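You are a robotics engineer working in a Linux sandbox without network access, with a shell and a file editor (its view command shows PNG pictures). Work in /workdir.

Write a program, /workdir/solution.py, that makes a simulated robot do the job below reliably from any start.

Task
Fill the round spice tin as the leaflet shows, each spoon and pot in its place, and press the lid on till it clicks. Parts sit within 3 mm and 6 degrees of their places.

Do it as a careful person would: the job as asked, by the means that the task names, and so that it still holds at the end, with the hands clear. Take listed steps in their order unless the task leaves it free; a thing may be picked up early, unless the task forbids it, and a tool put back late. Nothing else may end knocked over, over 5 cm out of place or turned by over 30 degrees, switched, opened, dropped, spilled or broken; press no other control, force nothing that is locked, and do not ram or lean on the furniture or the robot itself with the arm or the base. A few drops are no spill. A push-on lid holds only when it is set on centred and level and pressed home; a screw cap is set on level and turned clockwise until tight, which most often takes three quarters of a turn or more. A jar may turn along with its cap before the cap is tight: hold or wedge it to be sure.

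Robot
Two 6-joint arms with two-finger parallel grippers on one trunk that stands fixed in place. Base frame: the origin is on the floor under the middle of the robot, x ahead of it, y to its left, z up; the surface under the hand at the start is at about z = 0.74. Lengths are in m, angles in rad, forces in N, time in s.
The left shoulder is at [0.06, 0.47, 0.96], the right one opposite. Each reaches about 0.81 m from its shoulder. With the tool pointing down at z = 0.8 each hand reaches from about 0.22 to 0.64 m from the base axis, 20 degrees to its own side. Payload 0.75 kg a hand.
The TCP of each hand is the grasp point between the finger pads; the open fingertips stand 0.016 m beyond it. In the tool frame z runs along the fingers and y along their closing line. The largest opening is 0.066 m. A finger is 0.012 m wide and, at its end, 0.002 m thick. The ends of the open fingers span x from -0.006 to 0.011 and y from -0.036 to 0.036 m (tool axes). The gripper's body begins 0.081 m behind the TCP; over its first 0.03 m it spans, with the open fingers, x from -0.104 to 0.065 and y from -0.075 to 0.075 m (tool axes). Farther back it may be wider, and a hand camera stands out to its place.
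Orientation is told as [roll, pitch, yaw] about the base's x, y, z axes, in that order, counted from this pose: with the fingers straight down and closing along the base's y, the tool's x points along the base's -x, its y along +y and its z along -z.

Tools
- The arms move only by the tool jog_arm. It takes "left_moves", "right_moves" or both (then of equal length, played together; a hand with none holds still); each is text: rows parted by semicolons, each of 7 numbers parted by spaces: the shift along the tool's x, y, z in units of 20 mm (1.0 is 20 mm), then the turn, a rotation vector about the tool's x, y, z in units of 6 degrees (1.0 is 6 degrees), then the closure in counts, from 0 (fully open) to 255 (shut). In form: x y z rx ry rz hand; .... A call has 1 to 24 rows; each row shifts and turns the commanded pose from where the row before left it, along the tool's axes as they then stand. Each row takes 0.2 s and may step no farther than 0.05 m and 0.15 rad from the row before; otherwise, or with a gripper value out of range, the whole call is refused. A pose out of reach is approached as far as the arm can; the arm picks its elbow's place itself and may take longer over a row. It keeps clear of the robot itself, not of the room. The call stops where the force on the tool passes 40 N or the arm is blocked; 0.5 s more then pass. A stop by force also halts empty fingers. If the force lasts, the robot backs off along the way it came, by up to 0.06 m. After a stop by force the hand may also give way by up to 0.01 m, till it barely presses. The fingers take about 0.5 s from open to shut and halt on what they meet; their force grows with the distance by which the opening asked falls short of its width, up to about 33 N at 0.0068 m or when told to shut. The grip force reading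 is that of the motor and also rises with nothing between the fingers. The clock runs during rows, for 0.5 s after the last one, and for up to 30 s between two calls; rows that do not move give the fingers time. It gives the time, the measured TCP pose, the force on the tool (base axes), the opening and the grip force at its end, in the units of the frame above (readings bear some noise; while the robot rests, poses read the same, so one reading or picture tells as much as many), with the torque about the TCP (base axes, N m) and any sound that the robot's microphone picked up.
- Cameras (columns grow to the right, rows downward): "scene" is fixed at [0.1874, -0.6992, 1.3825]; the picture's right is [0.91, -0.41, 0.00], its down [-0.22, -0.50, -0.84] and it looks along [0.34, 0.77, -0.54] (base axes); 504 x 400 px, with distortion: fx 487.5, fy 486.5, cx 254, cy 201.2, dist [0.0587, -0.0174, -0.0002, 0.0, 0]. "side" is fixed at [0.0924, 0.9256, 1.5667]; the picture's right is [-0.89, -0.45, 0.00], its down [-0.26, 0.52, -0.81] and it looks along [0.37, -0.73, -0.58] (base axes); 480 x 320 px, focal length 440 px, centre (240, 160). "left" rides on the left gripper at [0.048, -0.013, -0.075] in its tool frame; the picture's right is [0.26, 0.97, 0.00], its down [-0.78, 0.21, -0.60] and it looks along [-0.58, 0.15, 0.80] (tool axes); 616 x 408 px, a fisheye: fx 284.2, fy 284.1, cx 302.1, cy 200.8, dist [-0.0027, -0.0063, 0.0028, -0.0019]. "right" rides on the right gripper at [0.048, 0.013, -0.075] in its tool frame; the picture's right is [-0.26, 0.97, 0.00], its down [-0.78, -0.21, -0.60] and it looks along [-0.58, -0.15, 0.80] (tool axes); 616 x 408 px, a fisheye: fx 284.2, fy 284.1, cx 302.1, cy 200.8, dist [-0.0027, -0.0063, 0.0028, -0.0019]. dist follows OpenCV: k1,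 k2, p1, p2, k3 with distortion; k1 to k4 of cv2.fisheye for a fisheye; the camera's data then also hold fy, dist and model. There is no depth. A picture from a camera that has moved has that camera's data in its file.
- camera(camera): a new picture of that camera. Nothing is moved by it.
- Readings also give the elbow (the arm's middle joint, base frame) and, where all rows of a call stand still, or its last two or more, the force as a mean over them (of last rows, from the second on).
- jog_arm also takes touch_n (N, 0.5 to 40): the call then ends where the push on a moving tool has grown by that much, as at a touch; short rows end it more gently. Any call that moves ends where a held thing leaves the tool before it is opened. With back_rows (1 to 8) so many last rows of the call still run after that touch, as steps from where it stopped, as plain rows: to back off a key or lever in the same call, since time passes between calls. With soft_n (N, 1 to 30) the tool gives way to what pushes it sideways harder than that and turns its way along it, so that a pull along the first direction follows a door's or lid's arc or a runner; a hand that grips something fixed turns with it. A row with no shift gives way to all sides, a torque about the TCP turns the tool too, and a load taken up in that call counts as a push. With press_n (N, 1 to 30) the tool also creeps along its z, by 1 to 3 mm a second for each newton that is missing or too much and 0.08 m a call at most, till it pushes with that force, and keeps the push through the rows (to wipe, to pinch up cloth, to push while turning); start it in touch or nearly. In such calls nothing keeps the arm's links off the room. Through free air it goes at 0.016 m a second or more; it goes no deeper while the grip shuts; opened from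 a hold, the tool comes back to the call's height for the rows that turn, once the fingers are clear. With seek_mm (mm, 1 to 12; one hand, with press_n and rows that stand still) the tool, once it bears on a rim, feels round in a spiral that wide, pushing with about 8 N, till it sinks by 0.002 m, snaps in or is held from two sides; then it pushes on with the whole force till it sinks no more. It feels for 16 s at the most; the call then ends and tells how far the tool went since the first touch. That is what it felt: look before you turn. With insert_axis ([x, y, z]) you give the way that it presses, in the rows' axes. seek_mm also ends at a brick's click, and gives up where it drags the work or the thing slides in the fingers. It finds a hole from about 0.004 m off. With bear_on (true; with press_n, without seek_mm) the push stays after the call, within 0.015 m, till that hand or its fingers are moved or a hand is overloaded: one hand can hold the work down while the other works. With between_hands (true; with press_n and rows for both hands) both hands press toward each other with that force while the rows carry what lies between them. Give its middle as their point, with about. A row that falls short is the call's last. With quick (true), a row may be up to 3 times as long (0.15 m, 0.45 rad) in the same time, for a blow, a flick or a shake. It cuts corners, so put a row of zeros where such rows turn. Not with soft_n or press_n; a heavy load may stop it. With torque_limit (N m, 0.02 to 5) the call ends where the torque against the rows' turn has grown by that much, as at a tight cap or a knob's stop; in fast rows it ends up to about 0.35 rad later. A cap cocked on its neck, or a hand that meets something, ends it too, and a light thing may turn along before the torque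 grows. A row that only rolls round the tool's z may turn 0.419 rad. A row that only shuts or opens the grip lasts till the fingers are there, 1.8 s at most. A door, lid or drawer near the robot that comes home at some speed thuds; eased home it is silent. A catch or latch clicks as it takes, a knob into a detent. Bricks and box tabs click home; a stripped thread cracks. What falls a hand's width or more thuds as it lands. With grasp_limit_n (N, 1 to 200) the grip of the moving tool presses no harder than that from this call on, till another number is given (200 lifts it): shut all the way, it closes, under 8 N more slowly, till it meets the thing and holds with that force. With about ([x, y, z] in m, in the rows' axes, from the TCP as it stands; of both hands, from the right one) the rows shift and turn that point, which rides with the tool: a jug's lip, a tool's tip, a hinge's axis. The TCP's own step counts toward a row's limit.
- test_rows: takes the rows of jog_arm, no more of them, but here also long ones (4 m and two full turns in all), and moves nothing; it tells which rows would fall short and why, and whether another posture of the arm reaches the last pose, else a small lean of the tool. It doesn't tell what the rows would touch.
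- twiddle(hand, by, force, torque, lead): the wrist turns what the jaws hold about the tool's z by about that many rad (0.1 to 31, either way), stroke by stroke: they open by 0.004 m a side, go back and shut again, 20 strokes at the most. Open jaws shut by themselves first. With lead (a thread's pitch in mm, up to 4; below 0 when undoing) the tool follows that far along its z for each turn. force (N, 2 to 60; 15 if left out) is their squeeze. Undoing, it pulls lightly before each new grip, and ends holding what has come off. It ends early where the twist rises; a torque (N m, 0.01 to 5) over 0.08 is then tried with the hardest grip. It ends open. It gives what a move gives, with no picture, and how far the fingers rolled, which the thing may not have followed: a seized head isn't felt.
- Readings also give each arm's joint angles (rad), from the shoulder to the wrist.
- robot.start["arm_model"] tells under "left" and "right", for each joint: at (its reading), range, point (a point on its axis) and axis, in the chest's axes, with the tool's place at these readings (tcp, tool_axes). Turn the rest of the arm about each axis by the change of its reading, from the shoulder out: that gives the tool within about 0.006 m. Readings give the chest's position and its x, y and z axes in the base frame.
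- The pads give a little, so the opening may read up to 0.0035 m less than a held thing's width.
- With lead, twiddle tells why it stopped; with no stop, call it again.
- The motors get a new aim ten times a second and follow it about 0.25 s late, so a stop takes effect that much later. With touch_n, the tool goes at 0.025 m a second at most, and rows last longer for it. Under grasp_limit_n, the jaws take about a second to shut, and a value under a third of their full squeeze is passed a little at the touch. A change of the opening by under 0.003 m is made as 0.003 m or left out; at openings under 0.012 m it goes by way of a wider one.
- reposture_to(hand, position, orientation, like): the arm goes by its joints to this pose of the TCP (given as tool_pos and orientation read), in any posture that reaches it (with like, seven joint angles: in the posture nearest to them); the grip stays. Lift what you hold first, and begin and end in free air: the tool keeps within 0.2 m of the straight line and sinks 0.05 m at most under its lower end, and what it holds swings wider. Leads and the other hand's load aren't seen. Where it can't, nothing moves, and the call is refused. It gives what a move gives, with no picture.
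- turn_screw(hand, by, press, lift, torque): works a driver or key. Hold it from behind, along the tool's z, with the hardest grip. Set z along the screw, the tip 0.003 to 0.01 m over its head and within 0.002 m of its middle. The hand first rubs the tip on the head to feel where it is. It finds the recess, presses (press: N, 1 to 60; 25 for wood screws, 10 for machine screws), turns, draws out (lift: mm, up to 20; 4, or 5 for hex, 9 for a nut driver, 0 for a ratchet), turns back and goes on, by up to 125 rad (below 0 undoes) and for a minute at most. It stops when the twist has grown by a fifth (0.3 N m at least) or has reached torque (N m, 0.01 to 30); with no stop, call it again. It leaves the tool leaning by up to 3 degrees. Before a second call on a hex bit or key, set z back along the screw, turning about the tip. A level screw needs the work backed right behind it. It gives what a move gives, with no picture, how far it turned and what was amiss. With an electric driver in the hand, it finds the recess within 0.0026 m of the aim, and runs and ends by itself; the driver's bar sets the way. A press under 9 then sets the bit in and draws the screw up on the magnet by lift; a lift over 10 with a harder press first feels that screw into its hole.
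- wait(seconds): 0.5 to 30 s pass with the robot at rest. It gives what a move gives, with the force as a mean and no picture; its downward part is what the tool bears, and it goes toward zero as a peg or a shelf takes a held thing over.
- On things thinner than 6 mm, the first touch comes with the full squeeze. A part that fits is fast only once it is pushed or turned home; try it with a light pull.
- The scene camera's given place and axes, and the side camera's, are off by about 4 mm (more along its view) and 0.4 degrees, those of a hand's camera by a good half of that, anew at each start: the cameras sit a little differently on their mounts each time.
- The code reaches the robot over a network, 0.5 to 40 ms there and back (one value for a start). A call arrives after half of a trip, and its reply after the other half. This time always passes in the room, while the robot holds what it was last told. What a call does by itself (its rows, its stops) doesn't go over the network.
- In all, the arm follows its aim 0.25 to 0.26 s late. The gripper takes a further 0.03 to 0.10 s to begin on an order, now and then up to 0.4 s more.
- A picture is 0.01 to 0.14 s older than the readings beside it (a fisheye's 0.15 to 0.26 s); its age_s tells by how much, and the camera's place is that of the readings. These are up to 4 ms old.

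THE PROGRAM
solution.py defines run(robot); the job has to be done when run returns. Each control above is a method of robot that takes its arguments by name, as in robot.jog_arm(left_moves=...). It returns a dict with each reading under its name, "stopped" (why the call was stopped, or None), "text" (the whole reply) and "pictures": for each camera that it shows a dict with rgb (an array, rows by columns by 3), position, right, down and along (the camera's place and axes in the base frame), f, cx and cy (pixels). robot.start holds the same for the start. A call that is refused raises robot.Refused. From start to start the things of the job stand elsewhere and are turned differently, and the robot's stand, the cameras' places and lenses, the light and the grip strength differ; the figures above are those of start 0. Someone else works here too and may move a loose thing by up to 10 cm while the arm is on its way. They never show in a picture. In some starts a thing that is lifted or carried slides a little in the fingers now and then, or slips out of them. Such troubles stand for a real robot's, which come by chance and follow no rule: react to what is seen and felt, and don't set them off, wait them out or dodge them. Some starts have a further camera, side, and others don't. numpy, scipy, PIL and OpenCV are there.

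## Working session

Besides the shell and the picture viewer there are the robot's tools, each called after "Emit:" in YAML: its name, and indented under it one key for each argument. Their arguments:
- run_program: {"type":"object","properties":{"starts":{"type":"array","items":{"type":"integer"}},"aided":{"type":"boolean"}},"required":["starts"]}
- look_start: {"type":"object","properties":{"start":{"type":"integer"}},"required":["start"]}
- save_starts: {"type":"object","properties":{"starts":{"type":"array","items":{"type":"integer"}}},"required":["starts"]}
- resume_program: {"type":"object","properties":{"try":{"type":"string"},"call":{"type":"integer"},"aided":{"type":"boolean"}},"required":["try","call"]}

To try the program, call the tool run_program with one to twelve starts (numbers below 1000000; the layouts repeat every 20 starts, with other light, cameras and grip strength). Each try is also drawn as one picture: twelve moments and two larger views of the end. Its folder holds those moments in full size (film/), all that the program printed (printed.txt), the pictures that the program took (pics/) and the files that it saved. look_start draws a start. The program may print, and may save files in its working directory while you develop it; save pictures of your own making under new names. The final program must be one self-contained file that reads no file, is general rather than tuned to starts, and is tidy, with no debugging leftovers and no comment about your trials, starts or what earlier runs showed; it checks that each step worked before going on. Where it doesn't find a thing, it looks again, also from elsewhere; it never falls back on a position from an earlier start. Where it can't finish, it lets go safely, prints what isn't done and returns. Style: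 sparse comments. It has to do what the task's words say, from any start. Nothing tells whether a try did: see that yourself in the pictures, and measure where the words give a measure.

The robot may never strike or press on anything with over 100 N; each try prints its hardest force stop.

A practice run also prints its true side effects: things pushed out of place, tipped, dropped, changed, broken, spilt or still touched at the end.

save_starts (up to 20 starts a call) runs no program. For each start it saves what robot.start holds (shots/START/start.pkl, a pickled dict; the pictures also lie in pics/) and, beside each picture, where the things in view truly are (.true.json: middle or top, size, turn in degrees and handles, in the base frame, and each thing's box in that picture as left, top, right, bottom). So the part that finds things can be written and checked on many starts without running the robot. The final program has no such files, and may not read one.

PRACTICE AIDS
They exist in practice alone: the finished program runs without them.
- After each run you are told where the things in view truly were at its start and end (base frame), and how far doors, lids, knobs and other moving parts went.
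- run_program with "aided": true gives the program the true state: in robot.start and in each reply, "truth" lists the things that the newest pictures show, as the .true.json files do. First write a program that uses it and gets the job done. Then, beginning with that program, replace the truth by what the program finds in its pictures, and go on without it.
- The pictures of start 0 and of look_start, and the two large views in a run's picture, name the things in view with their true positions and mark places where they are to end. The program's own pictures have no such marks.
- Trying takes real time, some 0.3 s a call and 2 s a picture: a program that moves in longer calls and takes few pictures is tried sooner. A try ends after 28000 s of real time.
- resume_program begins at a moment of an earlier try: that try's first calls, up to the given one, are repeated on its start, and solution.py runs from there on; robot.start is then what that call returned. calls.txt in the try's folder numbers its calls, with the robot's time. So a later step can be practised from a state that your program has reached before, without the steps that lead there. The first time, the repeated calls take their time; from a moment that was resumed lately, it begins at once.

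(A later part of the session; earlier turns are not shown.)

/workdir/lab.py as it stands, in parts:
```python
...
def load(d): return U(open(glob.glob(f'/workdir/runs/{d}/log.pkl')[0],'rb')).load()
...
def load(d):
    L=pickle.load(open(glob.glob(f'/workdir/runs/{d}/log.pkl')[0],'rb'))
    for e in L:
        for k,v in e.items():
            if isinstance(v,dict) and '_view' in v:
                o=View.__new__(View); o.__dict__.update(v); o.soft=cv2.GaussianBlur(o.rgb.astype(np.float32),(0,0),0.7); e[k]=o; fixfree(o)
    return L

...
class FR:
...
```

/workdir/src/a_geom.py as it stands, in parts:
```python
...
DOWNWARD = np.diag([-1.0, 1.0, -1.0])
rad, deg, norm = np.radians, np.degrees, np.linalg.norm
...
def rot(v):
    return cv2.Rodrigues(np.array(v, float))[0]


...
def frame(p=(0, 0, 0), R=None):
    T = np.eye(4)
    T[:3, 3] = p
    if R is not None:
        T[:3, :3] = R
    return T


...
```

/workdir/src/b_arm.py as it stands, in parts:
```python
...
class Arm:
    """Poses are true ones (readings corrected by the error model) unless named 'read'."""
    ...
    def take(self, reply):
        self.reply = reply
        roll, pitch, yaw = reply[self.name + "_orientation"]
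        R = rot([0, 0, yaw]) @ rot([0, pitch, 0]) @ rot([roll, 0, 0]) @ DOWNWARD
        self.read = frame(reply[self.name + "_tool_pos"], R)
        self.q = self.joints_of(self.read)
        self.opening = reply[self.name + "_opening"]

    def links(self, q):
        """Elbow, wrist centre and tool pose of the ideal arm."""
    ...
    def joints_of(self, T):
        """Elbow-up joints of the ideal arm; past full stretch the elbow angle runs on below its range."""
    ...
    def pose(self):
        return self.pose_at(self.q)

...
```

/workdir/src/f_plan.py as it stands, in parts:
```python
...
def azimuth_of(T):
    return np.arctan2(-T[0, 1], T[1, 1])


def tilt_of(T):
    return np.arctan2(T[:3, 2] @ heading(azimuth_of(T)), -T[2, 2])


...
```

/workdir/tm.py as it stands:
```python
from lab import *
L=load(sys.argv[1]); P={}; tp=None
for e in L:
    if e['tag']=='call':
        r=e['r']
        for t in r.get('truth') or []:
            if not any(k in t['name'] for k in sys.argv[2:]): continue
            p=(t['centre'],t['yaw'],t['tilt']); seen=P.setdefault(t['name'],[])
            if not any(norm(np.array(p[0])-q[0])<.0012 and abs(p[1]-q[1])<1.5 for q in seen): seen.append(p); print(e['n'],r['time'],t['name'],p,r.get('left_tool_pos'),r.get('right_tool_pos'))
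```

Emit:
run_program:
  starts: [0,3]
  aided: true

```text
start 0: the program ran to its end; ended at 390 s after 272 calls; force stops 0; side effects: sx salt is still touched; picture: runs/015_start0/film.png
truly, at the start (base frame, m): spice tin middle [0.422, -0.116, 0.762], turned -85.0 degrees; salt pot middle [0.403, 0.117, 0.767], turned 82.0 degrees; chilli pot middle [0.502, 0.047, 0.767], turned 90.0 degrees; turmeric pot middle [0.304, 0.123, 0.767], turned 108.0 degrees; cardamom pot middle [0.294, 0.043, 0.767], turned 87.0 degrees; cumin pot middle [0.556, 0.143, 0.767], turned 91.0 degrees; pepper pot middle [0.403, 0.04, 0.767], turned 110.0 degrees; coriander pot middle [0.486, 0.147, 0.767], turned 85.0 degrees; spice spoon middle [0.65, 0.121, 0.779], turned -86.0 degrees; spice spoon middle [0.655, 0.051, 0.779], turned -86.0 degrees; spice tin lid middle [0.668, -0.134, 0.772], turned 91.0 degrees; mister pump middle [0.409, 0.215, 0.817], turned -90.0 degrees; mister cap middle [0.33, 0.225, 0.765], turned 90.0 degrees; spray button middle [0.33, 0.288, 0.756], turned -90.0 degrees; mister bottle middle [0.39, 0.362, 0.81], turned -90.0 degrees; mister collar middle [0.41, 0.28, 0.76], turned 90.0 degrees
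truly, at the end (base frame, m): spice tin middle [0.417, -0.117, 0.762], turned -85.0 degrees; salt pot middle [0.414, 0.114, 0.768], turned 82.0 degrees; chilli pot middle [0.502, 0.047, 0.767], turned 90.0 degrees; turmeric pot middle [0.304, 0.123, 0.767], turned 108.0 degrees; cardamom pot middle [0.294, 0.043, 0.767], turned 87.0 degrees; cumin pot middle [0.556, 0.143, 0.767], turned 91.0 degrees; pepper pot middle [0.403, 0.04, 0.767], turned 110.0 degrees; coriander pot middle [0.486, 0.147, 0.767], turned 85.0 degrees; spice spoon middle [0.339, -0.124, 0.775], turned -88.0 degrees; spice spoon middle [0.387, -0.187, 0.775], turned -87.0 degrees; spice tin lid middle [0.668, -0.134, 0.772], turned 91.0 degrees; mister pump middle [0.409, 0.215, 0.817], turned -90.0 degrees; mister cap middle [0.33, 0.225, 0.765], turned 90.0 degrees; mister collar middle [0.41, 0.28, 0.76], turned 90.0 degrees; mister board middle [0.375, 0.3, 0.786], turned -90.0 degrees; spray button middle [0.33, 0.288, 0.756], turned -90.0 degrees
[]
spoon False 172 254
spoon True 192 282
spoon False 244 352
spoon True 267 381
the salt pot is not where it was

start 3: the program ran to its end; ended at 308 s after 211 calls; force stops 0; side effects: sx spoon1 is still touched; picture: runs/015_start3/film.png
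truly, at the start (base frame, m): spice tin middle [0.411, -0.119, 0.762], turned -78.0 degrees; salt pot middle [0.396, 0.145, 0.767], turned 105.0 degrees; chilli pot middle [0.534, 0.048, 0.767], turned 80.0 degrees; turmeric pot middle [0.301, 0.126, 0.767], turned 86.0 degrees; cardamom pot middle [0.328, 0.047, 0.767], turned 91.0 degrees; cumin pot middle [0.558, 0.143, 0.767], turned 80.0 degrees; pepper pot middle [0.447, 0.046, 0.767], turned 100.0 degrees; coriander pot middle [0.479, 0.141, 0.767], turned 80.0 degrees; spice spoon middle [0.661, 0.125, 0.779], turned -86.0 degrees; spice spoon middle [0.666, 0.055, 0.779], turned -86.0 degrees; spice tin lid middle [0.649, -0.115, 0.772], turned 90.0 degrees; mister pump middle [0.409, 0.215, 0.817], turned -90.0 degrees; mister cap middle [0.33, 0.225, 0.765], turned 90.0 degrees; kulfi cone middle [0.426, -0.319, 0.764], turned -90.0 degrees; spray button middle [0.33, 0.288, 0.756], turned -90.0 degrees; cone lid middle [0.317, -0.33, 0.75], turned 90.0 degrees
truly, at the end (base frame, m): spice tin middle [0.408, -0.12, 0.762], turned -80.0 degrees; salt pot middle [0.396, 0.145, 0.767], turned 105.0 degrees; chilli pot middle [0.534, 0.048, 0.767], turned 80.0 degrees; turmeric pot middle [0.301, 0.126, 0.767], turned 86.0 degrees; cardamom pot middle [0.328, 0.047, 0.767], turned 91.0 degrees; cumin pot middle [0.558, 0.143, 0.767], turned 80.0 degrees; pepper pot middle [0.447, 0.046, 0.767], turned 100.0 degrees; coriander pot middle [0.479, 0.141, 0.767], turned 80.0 degrees; spice spoon middle [0.66, 0.131, 0.779], turned -83.0 degrees; spice spoon middle [0.382, -0.191, 0.79], turned -79.0 degrees; spice tin lid middle [0.649, -0.115, 0.772], turned 90.0 degrees; kulfi cone middle [0.426,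 -0.319, 0.764], turned -90.0 degrees; cone lid middle [0.317, -0.33, 0.75], turned 90.0 degrees; cone rest middle [0.425, -0.355, 0.746], turned -90.0 degrees; kulfi cone middle [0.426, -0.391, 0.764], turned -90.0 degrees; kulfi cone middle [0.568, -0.319, 0.764], turned -90.0 degrees
[]
spoon False 152 233
spoon False 171 260
spoon False 187 278
the spoon is not in the hand
```

```bash
cd /workdir; python3 lv.py 015_start0 t 156 | cut -c1-150; python3 tm.py 015_start0 'spice tin' salt | cut -c1-80
```

```text
161 # 110 fit spoon 0.74/45 n8 [658.4  55.3 747.7] yaw -84 lean 0.4 d [-4.5  0.4 -0.3] | err [ 3.3  4.5 -0.3] yaw -86 tilt 0
165 # 113 fit spoon 0.74/46 n8 [656.   56.  747.6] yaw -80 lean 0.4 d [-2.5  0.7 -0. ] | err [ 1.1  5.2 -0.4] yaw -86 tilt 0
173 # 120 gripped 0.0051
174 # 120 MSG turn 10 merit -3.3 az -75
179 # 124 tin 0.79/218 [ 429.2 -113.6  739.8] yaw -85 lean 0.2 | err [ 7.1  2.4 -0.2] yaw -85 tilt 0
180 # 124 fit spoon 0.84/37 n10 [368.3 -81.5 823.8] yaw -76 lean 8.7 d [ 4.2 -3.6  1. ] | err [ 6.5  0.9 -0.6] yaw -70 tilt 8
188 # 131 tin 0.72/71 [ 429.4 -113.4  740.4] yaw -86 lean 0.3 | err [7.3 2.7 0.4] yaw -85 tilt 0
189 # 131 tin 0.54/147 [ 429.5 -112.8  738.3] yaw -85 lean 0.3 | err [ 7.6  3.2 -1.7] yaw -85 tilt 0
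190 # 131 fit spoon 0.70/62 n10 [ 395.5 -186.4  782.1] yaw -75 lean 4.8 d [0.  0.8 0.6] | err [6.4 2.1 1. ] yaw -69 tilt 5
207 # 147 tin 0.64/83 [ 427.4 -114.2  741.5] yaw -85 lean 0.3 | err [6.3 2.7 1.5] yaw -85 tilt 0
208 # 147 tin 0.56/155 [ 429.5 -113.8  738.7] yaw -85 lean 0.4 | err [ 8.6  3.3 -1.3] yaw -85 tilt 0
209 # 147 fit spoon 0.70/31 n5 [ 395.6 -187.7  761. ] yaw -75 lean 7.7 d [ 0.4 -1.   0.1] | err [5.9 1.4 0.7] yaw -69 tilt 8
210 # 147 down [ 2.1  0.  16.2] lean 7.7
216 # 152 tin 0.64/67 [ 428.6 -113.9  740.5] yaw -85 lean 0.3 | err [7.5 3.2 0.5] yaw -85 tilt 0
217 # 152 tin 0.50/140 [ 429.4 -113.9  738.3] yaw -85 lean 0.5 | err [ 8.5  3.3 -1.7] yaw -85 tilt 0
218 # 152 fit spoon 0.66/58 n10 [ 395.6 -187.1  779.8] yaw -75 lean 8.1 d [0.  0.4 0.2] | err [6.6 2.1 0.5] yaw -69 tilt 8
233 # 166 tin 0.57/68 [ 427.3 -113.4  741.4] yaw -85 lean 0.1 | err [6.2 2.6 1.4] yaw -85 tilt 0
234 # 166 tin 0.46/132 [ 430.1 -113.2  738.1] yaw -85 lean 0.3 | err [ 9.2  2.8 -1.9] yaw -85 tilt 0
235 # 166 fit spoon 0.59/26 n5 [ 395.6 -184.1  753.2] yaw -75 lean 7.3 d [ 0.1  0.6 -0. ] | err [6.  2.8 0.9] yaw -69 tilt 7
236 # 166 down [-1.1  0.9  8.4] lean 7.3
243 # 172 fit spoon 0.58/33 n1 [ 396.4 -186.7  743.9] yaw -73 lean 0.8 d [-0.2 -2.   0.9] | err [ 6.8  0.5 -0.1] yaw -72 tilt 0
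244 # 172 tin 0.70/97 [ 428.7 -113.9  740.5] yaw -85 lean 0.4 | err [7.6 2.2 0.5] yaw -85 tilt 0
245 # 172 SITS spoon [ 1.3 -1.8  0.3] [ 0.   1.1 12.1]
246 # 172 PLAN square right merit -3.0 tilt 12 az 95 -> 95
253 # 178 fit spoon 0.60/30 n8 [ 394.9 -184.9  744.2] yaw -71 lean 1.3 d [-1.5  1.7  0.3] | err [5.5 2.2 0.2] yaw -72 tilt 0
260 # 184 fit spoon 0.73/37 n8 [ 394.8 -183.7  744. ] yaw -69 lean 1.7 d [-0.   1.3 -0.2] | err [ 5.6  2.9 -0. ] yaw -72 tilt 0
265 # 188 gripped 0.0054
270 # 192 fit spoon 0.58/28 n1 [ 397.1 -184.5  742.9] yaw -85 lean 0.1 d [ 2.2 -0.9 -0.1] | err [ 6.1  2.5 -1.1] yaw -87 tilt 0
271 # 192 tin 0.77/128 [ 428.8 -114.3  740.6] yaw -85 lean 0.3 | err [6.9 2.6 0.6] yaw -85 tilt 0
272 # 192 SITS spoon [ 1.   1.  -0.6] [-0.2 -0.3 -0.3]
273 # 192 PLAN spoon left merit -4.1 tilt 32 az -33 -> -85
280 # 198 fit spoon 0.64/36 n8 [651.4 130.  747.6] yaw -85 lean 0.1 d [-2.9  4.9 -0.4] | err [ 3.3  5.  -0.4] yaw -85 tilt 0
287 # 204 fit spoon 0.68/40 n8 [651.4 129.6 747.6] yaw -84 lean 0.3 d [-0.  -0.4  0. ] | err [ 3.2  4.6 -0.4] yaw -85 tilt 0
295 # 211 gripped 0.0043
296 # 211 MSG turn 0 merit -2.1 az -85
301 # 215 tin 0.81/213 [ 429.8 -114.3  740.3] yaw -85 lean 0.2 | err [7.8 2.8 0.3] yaw -85 tilt 0
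302 # 215 fit spoon 0.67/24 n10 [ 351.9 -110.5  826.1] yaw -83 lean 18.4 d [  7.1 -14.8   3.6] | err [ 8.2 -5.4 -0.5] yaw -82 tilt 10
310 # 222 tin 0.72/153 [ 429.5 -114.4  740.8] yaw -85 lean 0.2 | err [7.5 2.6 0.8] yaw -85 tilt 0
311 # 222 tin 0.83/115 [ 430.5 -113.8  739.5] yaw -85 lean 0.4 | err [ 8.6  3.2 -0.5] yaw -85 tilt 0
312 # 222 fit spoon 0.61/30 n10 [ 350.4 -111.4  781.9] yaw -83 lean 5.7 d [-1.3 13.4  1.3] | err [ 6.6  0.1 -0.2] yaw -82 tilt 4
329 # 238 tin 0.65/115 [ 428.8 -114.3  740.5] yaw -85 lean 0.3 | err [6.7 2.8 0.5] yaw -85 tilt 0
330 # 238 tin 0.75/93 [ 430.5 -114.1  739.8] yaw -85 lean 0.5 | err [ 8.6  3.  -0.2] yaw -85 tilt 0
331 # 238 fit spoon 0.53/17 n5 [ 349.9 -120.2  756.3] yaw -85 lean 1.7 d [-0.4  1.1  0. ] | err [6.6 1.3 0.3] yaw -83 tilt 5
332 # 238 down [-1.  -0.6 12.6] lean 1.7
339 # 244 fit spoon 0.42/23 n1 [ 346.5 -118.5  743.4] yaw -89 lean 0.5 d [-3.8  1.2  0.4] | err [ 4.8  2.5 -0.6] yaw -82 tilt 6
340 # 244 tin 0.69/142 [ 428.5 -113.4  740.9] yaw -85 lean 0.1 | err [7.6 2.6 0.9] yaw -85 tilt 0
341 # 244 SITS spoon [-3.9  1.5 -0.6] [ 0.   0.5 -3.5]
342 # 244 PLAN square right merit -4.7 tilt 0 az 95 -> 95
349 # 250 fit spoon 0.67/28 n8 [ 346.5 -115.5  743.2] yaw -74 lean 0.5 d [ 0.1  2.9 -0.1] | err [ 4.8  5.3 -0.8] yaw -82 tilt 6
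356 # 256 fit spoon 0.48/21 n8 [ 346.7 -117.2  743.3] yaw -84 lean 0.6 d [ 0.1 -1.7  0.1] | err [ 5.   3.8 -0.7] yaw -82 tilt 6
364 # 263 gripped 0.0054
369 # 267 fit spoon 0.62/28 n1 [ 343.6 -121.2  742.9] yaw -86 lean 0.3 d [-3.9 -4.1 -0.1] | err [ 4.4  2.8 -1.1] yaw -88 tilt 4
370 # 267 tin 0.59/124 [ 424.2 -115.1  740.3] yaw -85 lean 0.2 | err [7.1 1.9 0.3] yaw -85 tilt 0
371 # 267 SITS spoon [-2.7  0.9 -0.1] [-0.1 -0.1 -1.5]
372 # 267 PLAN salt pot right merit -0.5 tilt 32 az 60 -> -55
378 # 272 fit salt pot 0.36/30 n1 [420.5 115.  740.7] yaw -2 lean 0.5 d [12.5 -5.   0.7] | err [ 6.4  0.8 -0.3] yaw 82 tilt 3
1 0.8 spice tin ([0.422, -0.116, 0.762], -85.0, 0) [0.3167, 0.1591, 1.0952] [0.3
1 0.8 salt pot ([0.403, 0.117, 0.767], 82.0, 0) [0.3167, 0.1591, 1.0952] [0.3202
1 0.8 spice tin lid ([0.668, -0.134, 0.772], 91.0, 0) [0.3167, 0.1591, 1.0952] [
106 183.3 spice tin leaflet ([0.894, 0.037, 0.873], -89.0, 0) [0.6655, 0.0609, 0
135 217.5 spice tin ([0.421, -0.115, 0.762], -86.0, 0) [0.3983, -0.1783, 0.8253]
143 226.0 spice tin ([0.421, -0.117, 0.762], -85.0, 0) [0.3956, -0.1835, 0.8205]
263 376.8 spice tin ([0.419, -0.116, 0.762], -86.0, 0) [0.3196, 0.3269, 1.0507] 
265 380.2 spice tin ([0.417, -0.117, 0.762], -85.0, 0) [0.3194, 0.3273, 1.0508] 
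268 387.2 salt pot ([0.404, 0.119, 0.767], 82.0, 0) [0.3192, 0.3275, 1.0511] [0.
270 389.0 salt pot ([0.414, 0.114, 0.768], 82.0, 3) [0.3192, 0.3275, 1.0512] [0.
```

```bash
cd /workdir; python3 lv.py 015_start3 t 159 | cut -c1-150
```

```text
160 # 104 PLAN spoon left merit -5.5 tilt 56 az -51 -> -78
167 # 110 fit spoon 0.70/44 n8 [658.7  60.6 747.9] yaw -84 lean 0.6 d [-4.1 -0.4 -0.1] | err [-7.1  5.8 -0.1] yaw -86 tilt 0
179 # 121 fit spoon 0.69/43 n8 [658.4  60.  747.7] yaw -85 lean 0.9 d [-0.3 -0.5 -0.2] | err [-7.6  5.5 -0.3] yaw -86 tilt 0
185 # 126 gripped 0.0052
186 # 126 MSG turn 0 merit -2.7 az -78
191 # 130 tin 0.76/227 [ 406.5 -115.1  740.1] yaw -78 lean 0.0 | err [-4.5  3.9  0.1] yaw -78 tilt 0
192 # 130 fit spoon 0.59/26 n10 [358.  -75.7 823.7] yaw -80 lean 16.4 d [ 4.8 -1.2  0.8] | err [-5.6  3.6  0.4] yaw -73 tilt 14
200 # 137 tin 0.68/57 [ 406.2 -115.2  740.1] yaw -78 lean 0.4 | err [-4.9  3.9  0.1] yaw -78 tilt 0
201 # 137 tin 0.65/180 [ 407.3 -115.   738.5] yaw -78 lean 0.6 | err [-3.5  4.1 -1.5] yaw -78 tilt 0
202 # 137 fit spoon 0.62/54 n10 [ 384.8 -194.7  781.5] yaw -78 lean 3.4 d [ 0.5 -1.8 -0.8] | err [-5.9  3.1 -0.5] yaw -70 tilt 2
212 # 146 tin 0.62/83 [ 405.6 -115.   740. ] yaw -77 lean 0.7 | err [-5.6  4.1 -0.1] yaw -78 tilt 0
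213 # 146 tin 0.57/149 [ 406.9 -114.5  739.6] yaw -78 lean 0.5 | err [-4.   4.6 -0.4] yaw -78 tilt 0
214 # 146 fit spoon 0.57/25 n5 [ 382.  -188.5  753.6] yaw -78 lean 0.9 d [-0.6  1.1 -0. ] | err [-4.7  3.1  0.6] yaw -70 tilt 1
215 # 146 down [-0.9  0.4 10.9] lean 0.9
222 # 152 fit spoon 0.65/37 n1 [ 382.6 -190.7  744. ] yaw -73 lean 0.8 d [-0.1 -0.5  1. ] | err [-5.   2.4 -0. ] yaw -70 tilt 0
223 # 152 tin 0.67/73 [ 406.  -114.7  740.7] yaw -78 lean 0.5 | err [-5.2  4.4  0.7] yaw -78 tilt 0
224 # 152 SITS spoon [ 1.3 -1.5  0.2] [0.  1.2 5.4]
225 # 152 PLAN square right merit -2.7 tilt 8 az 102 -> 102
232 # 158 fit spoon 0.64/27 n8 [ 382.2 -189.6  744.2] yaw -68 lean 0.9 d [-0.5  1.1  0.2] | err [-5.3  3.2  0.2] yaw -70 tilt 0
237 # 162 fit spoon 0.62/31 n8 [ 382.1 -189.1  744.2] yaw -68 lean 1.1 d [-0.1  0.6 -0. ] | err [-5.3  3.8  0.1] yaw -70 tilt 0
243 # 167 gripped 0.0059
248 # 171 fit spoon 0.44/18 n1 [ 377.6 -189.6  743.1] yaw -82 lean 0.0 d [-3.1 -0.2  0.1] | err [-7.3  3.4 -0.9] yaw -80 tilt 6
249 # 171 tin 0.75/123 [ 406.4 -115.3  740.6] yaw -78 lean 0.1 | err [-4.6  3.7  0.6] yaw -78 tilt 0
250 # 171 SITS spoon [-4.5  0.2 -0.5] [-0.1 -0.  -4. ]
251 # 171 PLAN square right merit -3.2 tilt 16 az 102 -> 102
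256 # 175 fit spoon 0.62/31 n8 [ 378.5 -187.7  743.1] yaw -79 lean 0.4 d [ 0.9  1.9 -0. ] | err [-6.7  5.3 -0.9] yaw -80 tilt 6
261 # 179 fit spoon 0.47/25 n8 [ 380.1 -188.   742.7] yaw -76 lean 2.5 d [ 1.6 -0.4 -0.3] | err [-6.2  4.8 -1.3] yaw -80 tilt 6
266 # 183 gripped 0.0052
271 # 187 fit spoon 0.67/33 n1 [ 376.3 -188.8  743. ] yaw -78 lean 0.9 d [-4.3 -0.9  0. ] | err [-6.2  4.2 -1. ] yaw -81 tilt 6
272 # 187 tin 0.76/131 [ 404.6 -116.4  740.6] yaw -79 lean 0.2 | err [-4.3  3.6  0.6] yaw -79 tilt 0
273 # 187 SITS spoon [-3.5  1.7 -0.6] [-0.  -1.1  0.7]
274 # 187 PLAN spoon right merit -3.4 tilt 1 az 72 -> 102
279 # 191 fit spoon 0.54/22 n8 [ 376.9 -189.7  742.9] yaw -79 lean 1.2 d [ 0.6 -0.9 -0.2] | err [-5.8  3.2 -1.1] yaw -81 tilt 6
284 # 195 fit spoon 0.60/24 n8 [ 378.1 -189.4  742.2] yaw -79 lean 1.9 d [ 1.3  0.3 -0.7] | err [-4.9  3.5 -1.8] yaw -81 tilt 6
286 # 196 gripped 0.0056
287 # 196 MSG turn 0 merit -1.6 az 102
292 # 200 tin 0.75/94 [ 403.7 -116.2  740.6] yaw -79 lean 0.2 | err [-4.3  3.8  0.6] yaw -80 tilt 0
293 # 200 fit spoon 0.61/20 n10 [ 381.9 -189.3  823.6] yaw -78 lean 1.8 d [ 1.1 -0.7  0.8] | err [-5.1  2.8 -0.4] yaw -79 tilt 4
298 # 204 tin 0.69/77 [ 403.5 -116.4  740. ] yaw -79 lean 0.1 | err [-4.5  3.5  0. ] yaw -80 tilt 0
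299 # 204 fit spoon 0.63/19 n10 [ 374.7 -182.5  775.9] yaw -80 lean 4.5 d [ 0.4  3.1 -5.3] | err [-4.3  4.  -6.2] yaw -80 tilt 3
307 # 211 tin 0.67/59 [ 403.3 -116.6  740.2] yaw -79 lean 0.1 | err [-4.7  3.4  0.2] yaw -80 tilt 0
308 # 211 fit spoon 0.25/2 n5 [ 376.9 -186.8  752.2] yaw -79 lean 1.1 d [-0.3  0.5  0. ] | err [-5.2  3.7 -6.8] yaw -79 tilt 3
```

```bash
cd /workdir; cat > an40.py <<'E'
from lab import *
L=load(sys.argv[1]); h=sys.argv[2]; a,b=map(int,sys.argv[3:5]); arm=Arm(FR(L[0]['r']),h); arm.errors=[e for e in L if e['tag']=='calib'][0]['errors'][h=='right']
cmd=None; np.set_printoptions(precision=1)
for e in L:
    if e['tag']!='call': continue
    kw=e['kw']; r=e['r']
    if e['name']=='reposture_to' and kw['hand']==h:
        ro,pi,ya=kw['orientation']; cmd=frame(kw['position'],rot([0,0,ya])@rot([0,pi,0])@rot([ro,0,0])@DOWNWARD)
    if h+'_moves' in kw:
        q0=arm.q; c0=arm.joints_of(cmd); zs=[]
        for row in kw[h+'_moves'].split(';'):
            v=np.array(row.split(),float); cmd=cmd@frame(v[:3]*.02,rot(v[3:6]*rad(6))); zs.append(int(cmd[2,3]*1e3))
        arm.take(r)
        if a<=e['n']<=b: print(e['n'],len(zs),arm.pose[:3,3]*1e3,'az %.0f t %.0f'%(deg(azimuth_of(arm.pose)),deg(tilt_of(arm.pose))),'dcmd',np.round((arm.joints_of(cmd)-c0)*1e3).astype(int),'dq',np.round((arm.q-q0)*1e3).astype(int),'lag',np.round((arm.joints_of(cmd)-arm.q)*1e3).astype(int),zs if len(sys.argv)>5 else '')
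    elif h+'_tool_pos' in r: arm.take(r)
E
python3 an40.py 015_start0 left 125 147; python3 an40.py 015_start0 right 266 272 z
```

```text
125 11 [ 395.2 -183.8  875.4] az -75 t 50 dcmd [  31  374 -555   62    7   48] dq [  26  333 -540   57   15   49] lag [  3 -12 -12   8  -6  -4] 
126 6 [ 395.9 -188.6  836.1] az -75 t 48 dcmd [   2  116 -118  -21   31   28] dq [   3  110 -101  -10   17   13] lag [  2  -6 -29  -3   8  11] 
132 2 [ 396.  -188.8  836.2] az -75 t 48 dcmd [ 0  0  0 -9  4 16] dq [  0   0  -3 -11   6  20] lag [  2 -10 -18  -2   5   8] 
133 2 [ 396.1 -188.   835.4] az -75 t 47 dcmd [0 0 0 0 9 0] dq [  0   7 -16 -13  19  15] lag [  2 -17  -2  12  -5  -8] 
134 6 [ 396.3 -188.4  822.1] az -74 t 48 dcmd [  0  29   0   2 -23  -7] dq [  1  21   3   8 -27  -9] lag [ 1 -9 -6  5 -1 -5] 
135 2 [ 397.3 -182.6  820.1] az -75 t 49 dcmd [  -9 -101  134   85  -98 -106] dq [  -8  -51  125   87  -87 -112] lag [  1 -58   4   3 -12   0] 
136 2 [ 395.  -184.9  822.5] az -76 t 50 dcmd [  0   0   0  42   1 -38] dq [  0  -1   2  40  -4 -39] lag [  1 -57   1   5  -7   1] 
137 2 [ 395.1 -185.   822.8] az -76 t 50 dcmd [0 0 0 3 0 0] dq [ 0  0 -2 -1  1  1] lag [  1 -57   3  10  -8  -1] 
138 2 [ 395.3 -185.   822.9] az -76 t 50 dcmd [0 0 0 2 0 0] dq [ 0  1 -1  0  1  0] lag [  1 -58   5  12  -9  -1] 
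139 2 [ 393.9 -184.2  822.3] az -76 t 50 dcmd [ 0  0  0  2 11  0] dq [ 0 -2  2  2 10  6] lag [  1 -56   3  12  -8  -7] 
140 2 [ 394.4 -185.4  825.1] az -76 t 50 dcmd [  0   0   0   2 -13   0] dq [ 0  0 -7  1  0  6] lag [  1 -56   9  13 -21 -13] 
141 2 [ 393.7 -185.8  824.3] az -75 t 49 dcmd [ 12   0   0 -61  -6  61] dq [  9  -2   1 -55  -8  51] lag [  5 -55   9   6 -19  -3] 
142 2 [ 394.  -186.   824.6] az -75 t 49 dcmd [  2   0   0 -13  -2   6] dq [  2   0  -1 -17  -3   9] lag [  4 -54  10  10 -19  -6] 
143 8 [ 394.2 -187.9  815.6] az -75 t 50 dcmd [  0  71   0  27 -28 -31] dq [  1  17   4  31 -35 -32] lag [  3   0   5   7 -11  -5] 
268 24 [407.5 123.2 813. ] az 60 t 31 dcmd [ 145  509 -840   19 -210  732] dq [ 147  486 -880   20 -193  729] lag [ -1 -20  43  -3 -24   2] [813, 858, 904, 949, 942, 941, 940, 939, 939, 938, 937, 936, 936, 935, 935, 934, 927, 900, 881, 863, 847, 832, 818, 805]
269 1 [407.5 123.3 812.9] az 60 t 31 dcmd [0 0 0 0 0 0] dq [ 0 -1  3  0 -4  0] lag [ -1 -19  39  -3 -20   2] [805]
270 2 [407.3 123.5 813.1] az 61 t 31 dcmd [0 0 0 0 0 0] dq [ 0 -1  2  0 -2 -8] lag [ -2 -18  38  -4 -18  10] [805, 805]
```

```bash
cd /workdir; cat > an41.py <<'E'
from lab import *
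def moves(run,h):
    L=load(run); arm=Arm(FR(L[0]['r']),h); cmd=None; out=[]; pend=None
    for e in L:
        if e['tag']!='call': continue
        kw=e['kw']; r=e['r']
        if e['name']=='reposture_to' and kw['hand']==h:
            ro,pi,ya=kw['orientation']; cmd=frame(kw['position'],rot([0,0,ya])@rot([0,pi,0])@rot([ro,0,0])@DOWNWARD)
        if h+'_moves' in kw:
            q0=arm.q; C=[arm.joints_of(cmd)]
            for row in kw[h+'_moves'].split(';'):
                v=np.array(row.split(),float); cmd=cmd@frame(v[:3]*.02,rot(v[3:6]*rad(6))); C.append(arm.joints_of(cmd))
            arm.take(r); C=np.array(C)
            out.append(dict(n=e['n'],q0=q0,q=arm.q,C=C,late=None,op=arm.opening,jr=np.delete(r[h+'_joint angles'],2)))
        elif h+'_tool_pos' in r:
            arm.take(r)
            if out and e['name']=='wait' and out[-1]['late'] is None: out[-1]['late']=arm.q
    return arm,out
if __name__=='__main__':
  np.set_printoptions(precision=1)
  for run in ('015_start0','015_start3','009_start5','009_start9'):
    for h in ('left','right'):
        arm,M=moves(run,h); line=[]
        for j in range(6):
            X=[];Y=[]
            for m in M:
                C=m['C']; 
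                if len(C)<5 or len(C)>24 or m['q'][2]<arm.bend+.35: continue
                d=C[-1,j]-C[-4,j]; 
                if abs(d)<.02 or np.sign(C[-1,j]-C[-3,j])!=np.sign(d): continue
                q=m['q']; a,b,c=np.sin(q[1]+arm.bend),np.sin(q[1]+q[2]),np.sin(q[1]+q[2]+q[4])
                g={1:a+b+.4*c-1.5,2:b+.4*c-1,4:c}.get(j,0)
                X.append([1,np.sign(d),g,g*np.sign(d)]); Y.append((C[-1,j]-q[j])*1e3)
            X,Y=np.array(X),np.array(Y); w=np.ones(len(Y))
            for it in range(5):
                k=np.linalg.solve(X.T@(w[:,None]*X)+np.diag([1e-3,1e-3,.05,.05]),X.T@(w*Y)); r=Y-X@k; w=1/(1+(r/4)**2)
            line.append('%s n%d mad%.1f'%(k if j in(1,2,4) else k[:2],len(Y),np.median(abs(r))))
        print(run,h[0],' | '.join(line))
E
python3 an41.py
```

```text
015_start0 l [0.6 2.1] n9 mad2.6 | [-27.6  11.3  -5.7  15.8] n13 mad2.9 | [-1.8  5.7 -7.8  5.8] n18 mad1.7 | [-0.6  0.2] n6 mad2.7 | [-3.2  5.  -0.7  0.6] n11 mad2.6 | [0.4 1.7] n12 mad2.2
015_start0 r [0.9 3.9] n14 mad1.3 | [-22.8  19.  -16.6  -1. ] n18 mad2.7 | [-2.   7.7 -2.   0.2] n22 mad2.5 | [-0.3  5.1] n11 mad2.4 | [ -1.1   3.  -16.2   4.9] n19 mad1.8 | [0.7 5.7] n14 mad2.0
015_start3 l [-1.6  1.5] n11 mad0.4 | [-20.7  20.7 -13.9  10.4] n16 mad1.9 | [-11.1  12.2   6.9   1.5] n18 mad2.1 | [0.3 1.3] n11 mad2.5 | [ 3.2  1.4 -6.4  9. ] n12 mad1.7 | [-2.3  1.7] n13 mad2.4
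015_start3 r [1.2 2.7] n13 mad2.2 | [-23.1  20.  -11.9   9.3] n21 mad1.4 | [-3.7  8.7 10.7 -5.9] n22 mad2.1 | [-2.9  5.5] n9 mad2.1 | [-2.   4.3 -4.3 -4.7] n21 mad1.7 | [3.  6.3] n12 mad3.9
009_start5 l [-0.1  3.9] n13 mad0.7 | [-22.   17.1  -9.5  15.4] n13 mad1.9 | [-5.   8.3  3.1 12.9] n14 mad3.6 | [1.7 6. ] n9 mad4.9 | [-1.2  2.9  2.7  9.2] n10 mad2.3 | [1.  3.3] n14 mad3.4
009_start5 r [-0.3  2.9] n18 mad1.9 | [-20.   17.3  -5.9   3.7] n23 mad2.1 | [ -8.1   7.8  -7.1 -12. ] n26 mad2.5 | [-2.   2.1] n11 mad2.4 | [  2.4   2.2 -10.2   6. ] n25 mad1.4 | [-0.2  2.5] n23 mad1.6
009_start9 l [0.1 2.6] n10 mad0.3 | [-21.   17.6 -19.    7.9] n13 mad1.2 | [-4.9  8.2  5.1  0.4] n14 mad2.9 | [-0.6  3.5] n7 mad1.4 | [-1.1  3.4 -8.6  0.7] n8 mad1.1 | [0.6 4.9] n12 mad3.1
009_start9 r [0.2 3. ] n18 mad1.0 | [-22.1  16.4 -12.7   9.3] n24 mad2.0 | [-5.6  4.5 -1.9  1.9] n25 mad1.9 | [1.  3.7] n11 mad2.0 | [2.9 4.  1.7 8. ] n25 mad2.3 | [1.  4.6] n22 mad2.4
```

```bash
cd /workdir; cat > an42.py <<'E'
from an41 import *
np.set_printoptions(precision=0)
for run in ('015_start0','015_start3','014_start0','014_start3','009_start5','009_start9'):
    for h in ('left','right'):
        arm,M=moves(run,h)
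        for m in M:
            C=m['C']
            if len(C)>5 and m['q'][2]<arm.bend+.6: print(run,h[0],m['n'],len(C),'flex',np.array([C[-1,2]-arm.bend,m['q'][2]-arm.bend,m['jr'][2]-arm.bend])*1e3,'d',(C[-1]-C[-4])[1:3]*1e3,'lag',(C[-1]-m['q'])[1:3]*1e3,'late',None if m['late'] is None else (C[-1]-m['late'])[1:3]*1e3,'dz',(arm.links(m['q'])[2]-arm.links(C[-1])[2])[:3,3]*1e3)
L=load('015_start0'); print([e['r']['text'][:600] for e in L if e['tag']=='call' and e['n']==268])
E
python3 an42.py
```

```text
015_start0 l 49 14 flex [248. 249. 242.] d [ 38. -80.] lag [-16.  -0.] late [-17.   3.] dz [  0.   3. -11.]
015_start0 l 55 14 flex [243. 224. 219.] d [ 55. -68.] lag [-27.  20.] late [-29.  24.] dz [ -2.   1. -12.]
015_start0 l 61 17 flex [426. 434. 434.] d [ 33. -79.] lag [-12.  -8.] late [-12.  -7.] dz [ -2.   2. -10.]
015_start0 l 64 16 flex [441. 449. 445.] d [-0.  0.] lag [-42.  -7.] late [-42.  -6.] dz [  1.   4. -27.]
015_start0 l 77 17 flex [460. 457. 457.] d [ 52. -83.] lag [-16.   4.] late [-18.   7.] dz [ 1.  2. -8.]
015_start0 l 80 9 flex [292. 303. 296.] d [ 24. -37.] lag [-11. -11.] late [-16.  -2.] dz [ -3.   1. -11.]
015_start0 l 86 12 flex [245. 216. 205.] d [ 49. -79.] lag [-32.  29.] late [-33.  32.] dz [ -1.  -1. -11.]
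015_start0 l 106 25 flex [607. 588. 586.] d [83. 89.] lag [-18.  20.] late None dz [-1.  1. -8.]
015_start0 l 125 12 flex [473. 485. 483.] d [ 47. -76.] lag [-12. -12.] late None dz [  1.   4. -15.]
015_start0 l 126 7 flex [355. 384. 380.] d [ 49. -54.] lag [ -6. -29.] late [ -6. -29.] dz [ -1.   5. -16.]
015_start0 l 134 7 flex [355. 361. 354.] d [ 9. -0.] lag [-9. -6.] late None dz [-0.  3. -9.]
015_start0 l 143 9 flex [489. 484. 483.] d [7. 0.] lag [-0.  5.] late [-1.  5.] dz [1. 1. 0.]
015_start0 l 148 8 flex [489. 494. 490.] d [-11.   0.] lag [-57.  -5.] late [-57.  -5.] dz [ -1.   6. -43.]
015_start0 l 156 7 flex [489. 497. 499.] d [ 7. -0.] lag [-10.  -8.] late None dz [ -1.   4. -11.]
015_start0 l 162 8 flex [489. 491. 488.] d [7. 0.] lag [-8. -2.] late [-9. -1.] dz [-2.  1. -7.]
015_start0 l 167 7 flex [489. 470. 469.] d [ 4. -0.] lag [-22.  19.] late None dz [ -3.   1. -12.]
015_start0 l 170 8 flex [489. 500. 500.] d [-18.  -0.] lag [-56. -11.] late [-55. -11.] dz [ -4.   7. -45.]
015_start0 l 194 25 flex [397. 397. 394.] d [ 23. 141.] lag [-10.  -0.] late None dz [-1.  2. -8.]
015_start0 l 202 8 flex [510. 504. 504.] d [13.  0.] lag [-18.   7.] late [-16.   4.] dz [ -2.   3. -11.]
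015_start0 l 211 6 flex [598. 597. 596.] d [0. 0.] lag [-55.   2.] late None dz [ -7.   4. -38.]
015_start0 l 212 8 flex [598. 597. 600.] d [-12.   0.] lag [-55.   1.] late None dz [ -5.   4. -38.]
015_start0 l 216 15 flex [112. 163. 150.] d [ 37. -77.] lag [  7. -51.] late None dz [  0.   4. -12.]
015_start0 l 217 8 flex [550. 539. 539.] d [-14.  77.] lag [-59.  11.] late [-54.   3.] dz [ -4.   4. -36.]
015_start0 l 225 8 flex [567. 566. 561.] d [8. 0.] lag [-11.   1.] late None dz [-0.  2. -7.]
015_start0 l 234 9 flex [567. 564. 563.] d [ 7. -0.] lag [-11.   3.] late [-11.   2.] dz [ 0.  3. -7.]
015_start0 l 239 8 flex [567. 566. 565.] d [ 5. -0.] lag [-15.   1.] late None dz [  0.   4. -10.]
015_start0 l 242 8 flex [567. 577. 574.] d [-17.   0.] lag [-50. -10.] late [-50. -10.] dz [ -1.   7. -36.]
015_start0 r 93 18 flex [437. 440. 439.] d [ 48. -79.] lag [-13.  -3.] late [-14.   1.] dz [ 2. -2. -8.]
015_start0 r 96 9 flex [246. 178. 183.] d [ 25. -42.] lag [-47.  68.] late [-46.  67.] dz [-1.  2. -7.]
015_start0 r 102 13 flex [203. 194. 195.] d [ 47. -77.] lag [-18.  10.] late [-15.   3.] dz [-3. -0. -9.]
015_start0 r 268 25 flex [591. 549. 551.] d [ 12. 117.] lag [-20.  43.] late None dz [0. 4. 1.]
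015_start3 l 49 14 flex [400. 423. 424.] d [ 33. -69.] lag [ -3. -22.] late [ -3. -22.] dz [ -1.   3. -10.]
015_start3 l 55 14 flex [397. 431. 424.] d [ 48. -53.] lag [  3. -34.] late [  1. -31.] dz [ -4.   2. -10.]
015_start3 l 61 16 flex [527. 549. 549.] d [ 32. -78.] lag [ -0. -22.] late [  0. -24.] dz [-4.  1. -7.]
015_start3 l 64 16 flex [525. 528. 528.] d [ 1. -1.] lag [-21.  -3.] late [-21.  -3.] dz [ -1.   2. -13.]
015_start3 l 77 18 flex [340. 365. 361.] d [ 51. -84.] lag [ -0. -25.] late [ -2. -23.] dz [-0.  2. -8.]
015_start3 l 131 11 flex [525. 549. 546.] d [ 51. -77.] lag [ -0. -24.] late None dz [ -1.   4. -11.]
015_start3 l 132 7 flex [475. 490. 492.] d [ 42. -26.] lag [ -8. -15.] late [ -9. -13.] dz [ -5.   2. -13.]
015_start3 l 140 7 flex [475. 478. 478.] d [ 9. -0.] lag [-9. -2.] late None dz [-3.  2. -9.]
015_start3 l 142 9 flex [475. 482. 485.] d [6. 0.] lag [-4. -7.] late [-4. -9.] dz [-3.  1. -7.]
015_start3 l 147 7 flex [475. 492. 490.] d [ 6. -0.] lag [ -4. -17.] late None dz [ -4.   2. -10.]
015_start3 l 150 8 flex [475. 489. 490.] d [-18.  -0.] lag [-59. -14.] late [-57. -14.] dz [ -5.   7. -49.]
015_start3 r 93 18 flex [392. 412. 410.] d [ 48. -81.] lag [ -1. -20.] late [ -1. -20.] dz [-0. -3. -6.]
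014_start0 l 49 14 flex [248. 245. 246.] d [ 38. -79.] lag [-16.   3.] late [-19.   8.] dz [ -0.   3. -11.]
014_start0 l 55 14 flex [244. 256. 258.] d [ 55. -67.] lag [-12. -12.] late [-10. -15.] dz [ -3.   2. -12.]
014_start0 l 61 17 flex [421. 445. 439.] d [ 33. -78.] lag [ -4. -24.] late [ -4. -23.] dz [ -3.   2. -10.]
014_start0 l 64 16 flex [415. 418. 420.] d [ 0. -1.] lag [-17.  -3.] late [-16.  -4.] dz [  1.   3. -11.]
014_start0 l 77 18 flex [445. 441. 443.] d [ 48. -78.] lag [-14.   3.] late [-13.   1.] dz [ 1.  2. -7.]
014_start0 l 80 9 flex [277. 316. 314.] d [ 25. -38.] lag [  5. -40.] late [  4. -38.] dz [ -3.   1. -10.]
014_start0 l 86 12 flex [225. 199. 198.] d [ 50. -81.] lag [-29.  26.] late [-29.  26.] dz [ -2.  -0. -10.]
014_start0 l 121 12 flex [414. 445. 441.] d [ 51. -85.] lag [ -3. -30.] late None dz [  0.   5. -14.]
014_start0 l 122 7 flex [378. 397. 392.] d [ 38. -22.] lag [ -7. -19.] late [ -8. -17.] dz [ -3.   3. -13.]
014_start0 l 132 8 flex [537. 550. 548.] d [ 8. -0.] lag [ -4. -14.] late [ -4. -15.] dz [-4.  2. -9.]
014_start0 l 135 7 flex [537. 545. 546.] d [6. 0.] lag [ 0. -9.] late None dz [-2.  1. -4.]
014_start0 l 137 8 flex [537. 562. 560.] d [-18.  -0.] lag [-43. -25.] late [-42. -26.] dz [ -3.   6. -39.]
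014_start0 r 93 18 flex [420. 419. 420.] d [ 48. -80.] lag [-16.   1.] late [-17.   3.] dz [ 1. -2. -8.]
014_start0 r 96 9 flex [213. 177. 184.] d [ 27. -45.] lag [-32.  36.] late [-28.  27.] dz [-4.  1. -9.]
014_start3 l 49 14 flex [399. 412. 410.] d [ 34. -70.] lag [ -8. -13.] late [-10.  -9.] dz [  0.   3. -10.]
014_start3 l 55 14 flex [401. 421. 425.] d [ 48. -53.] lag [ -4. -20.] late [ -4. -20.] dz [ -4.   3. -10.]
014_start3 l 61 16 flex [532. 538. 537.] d [ 32. -79.] lag [-9. -6.] late [-10.  -4.] dz [-3.  1. -7.]
014_start3 l 64 16 flex [551. 567. 563.] d [0. 1.] lag [-46. -16.] late [-48. -10.] dz [ -1.   4. -32.]
014_start3 l 77 18 flex [356. 355. 354.] d [ 50. -82.] lag [-14.   0.] late [-17.   8.] dz [ 1.  1. -8.]
014_start3 l 158 25 flex [411. 404. 406.] d [ 27. 154.] lag [-11.   7.] late None dz [-2. -1. -6.]
014_start3 l 167 8 flex [600. 595. 596.] d [13. -0.] lag [-10.   5.] late [-9.  0.] dz [-2. -0. -5.]
014_start3 l 173 8 flex [600. 591. 589.] d [-12.   0.] lag [-66.   9.] late None dz [ -5.   2. -42.]
014_start3 l 177 10 flex [484. 506. 504.] d [ 33. -70.] lag [ -4. -22.] late None dz [  1.   4. -10.]
014_start3 l 178 7 flex [562. 547. 549.] d [21. 17.] lag [-15.  15.] late [-16.  14.] dz [ 2.  1. -5.]
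014_start3 l 183 6 flex [562. 576. 575.] d [ 5. -0.] lag [ -7. -14.] late None dz [ -3.   4. -10.]
014_start3 l 188 8 flex [562. 567. 568.] d [7. 0.] lag [-12.  -4.] late [-13.  -3.] dz [ -2.   3. -10.]
014_start3 r 93 18 flex [388. 398. 390.] d [ 48. -81.] lag [ -7. -10.] late [-8. -7.] dz [-0. -1. -7.]
009_start5 l 113 10 flex [529. 550. 549.] d [  74. -112.] lag [  1. -22.] late [  2. -24.] dz [-4.  0. -7.]
009_start5 l 116 8 flex [258. 258. 251.] d [ 82. -82.] lag [-14.  -1.] late [-16.   3.] dz [ -2.   1. -11.]
009_start5 l 125 11 flex [557. 588. 586.] d [ 29. -77.] lag [  0. -30.] late [ -0. -29.] dz [ -3.   4. -12.]
009_start9 l 113 10 flex [523. 525. 521.] d [  76. -115.] lag [-13.  -2.] late [-14.  -2.] dz [-2. -1. -9.]
009_start9 l 122 9 flex [513. 525. 525.] d [  54. -108.] lag [-10. -12.] late [-11. -11.] dz [ -2.   4. -13.]
009_start9 r 20 15 flex [466. 475. 474.] d [ 34. -59.] lag [-12. -10.] late [-12.  -8.] dz [-0. -3. -9.]
['time: 387.2\nleft_tool_pos: [0.3192, 0.3275, 1.0511]\nleft_orientation: [-0.07, 0.003, -0.464]\nleft_force: [1.3, -1.2, 0.0]\nleft_ft_torque: [-0.08, -0.01, -0.01]\nleft_opening: 0.0124\nleft_gripper_force: 0.1\nleft_joint angles: [0.456, -0.208, 0.0, 1.829, 0.07, 1.524, -0.012]\nleft_elbow: [0.057, 0.4711, 1.266]\nright_tool_pos: [0.4018, 0.1165, 0.8064]\nright_orientation: [-0.04, -0.501, 1.096]\nright_force: [4.5, 9.6, 11.5]\nright_ft_torque: [-0.19, 0.11, -0.01]\nright_opening: 0.0132\nright_gripper_force: 0.0\nright_joint angles: [1.049, 1.066, 0.0, 0.747, -0.024, 0.827, -0.026]\nright_elbow: [0.2051, -0']
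```

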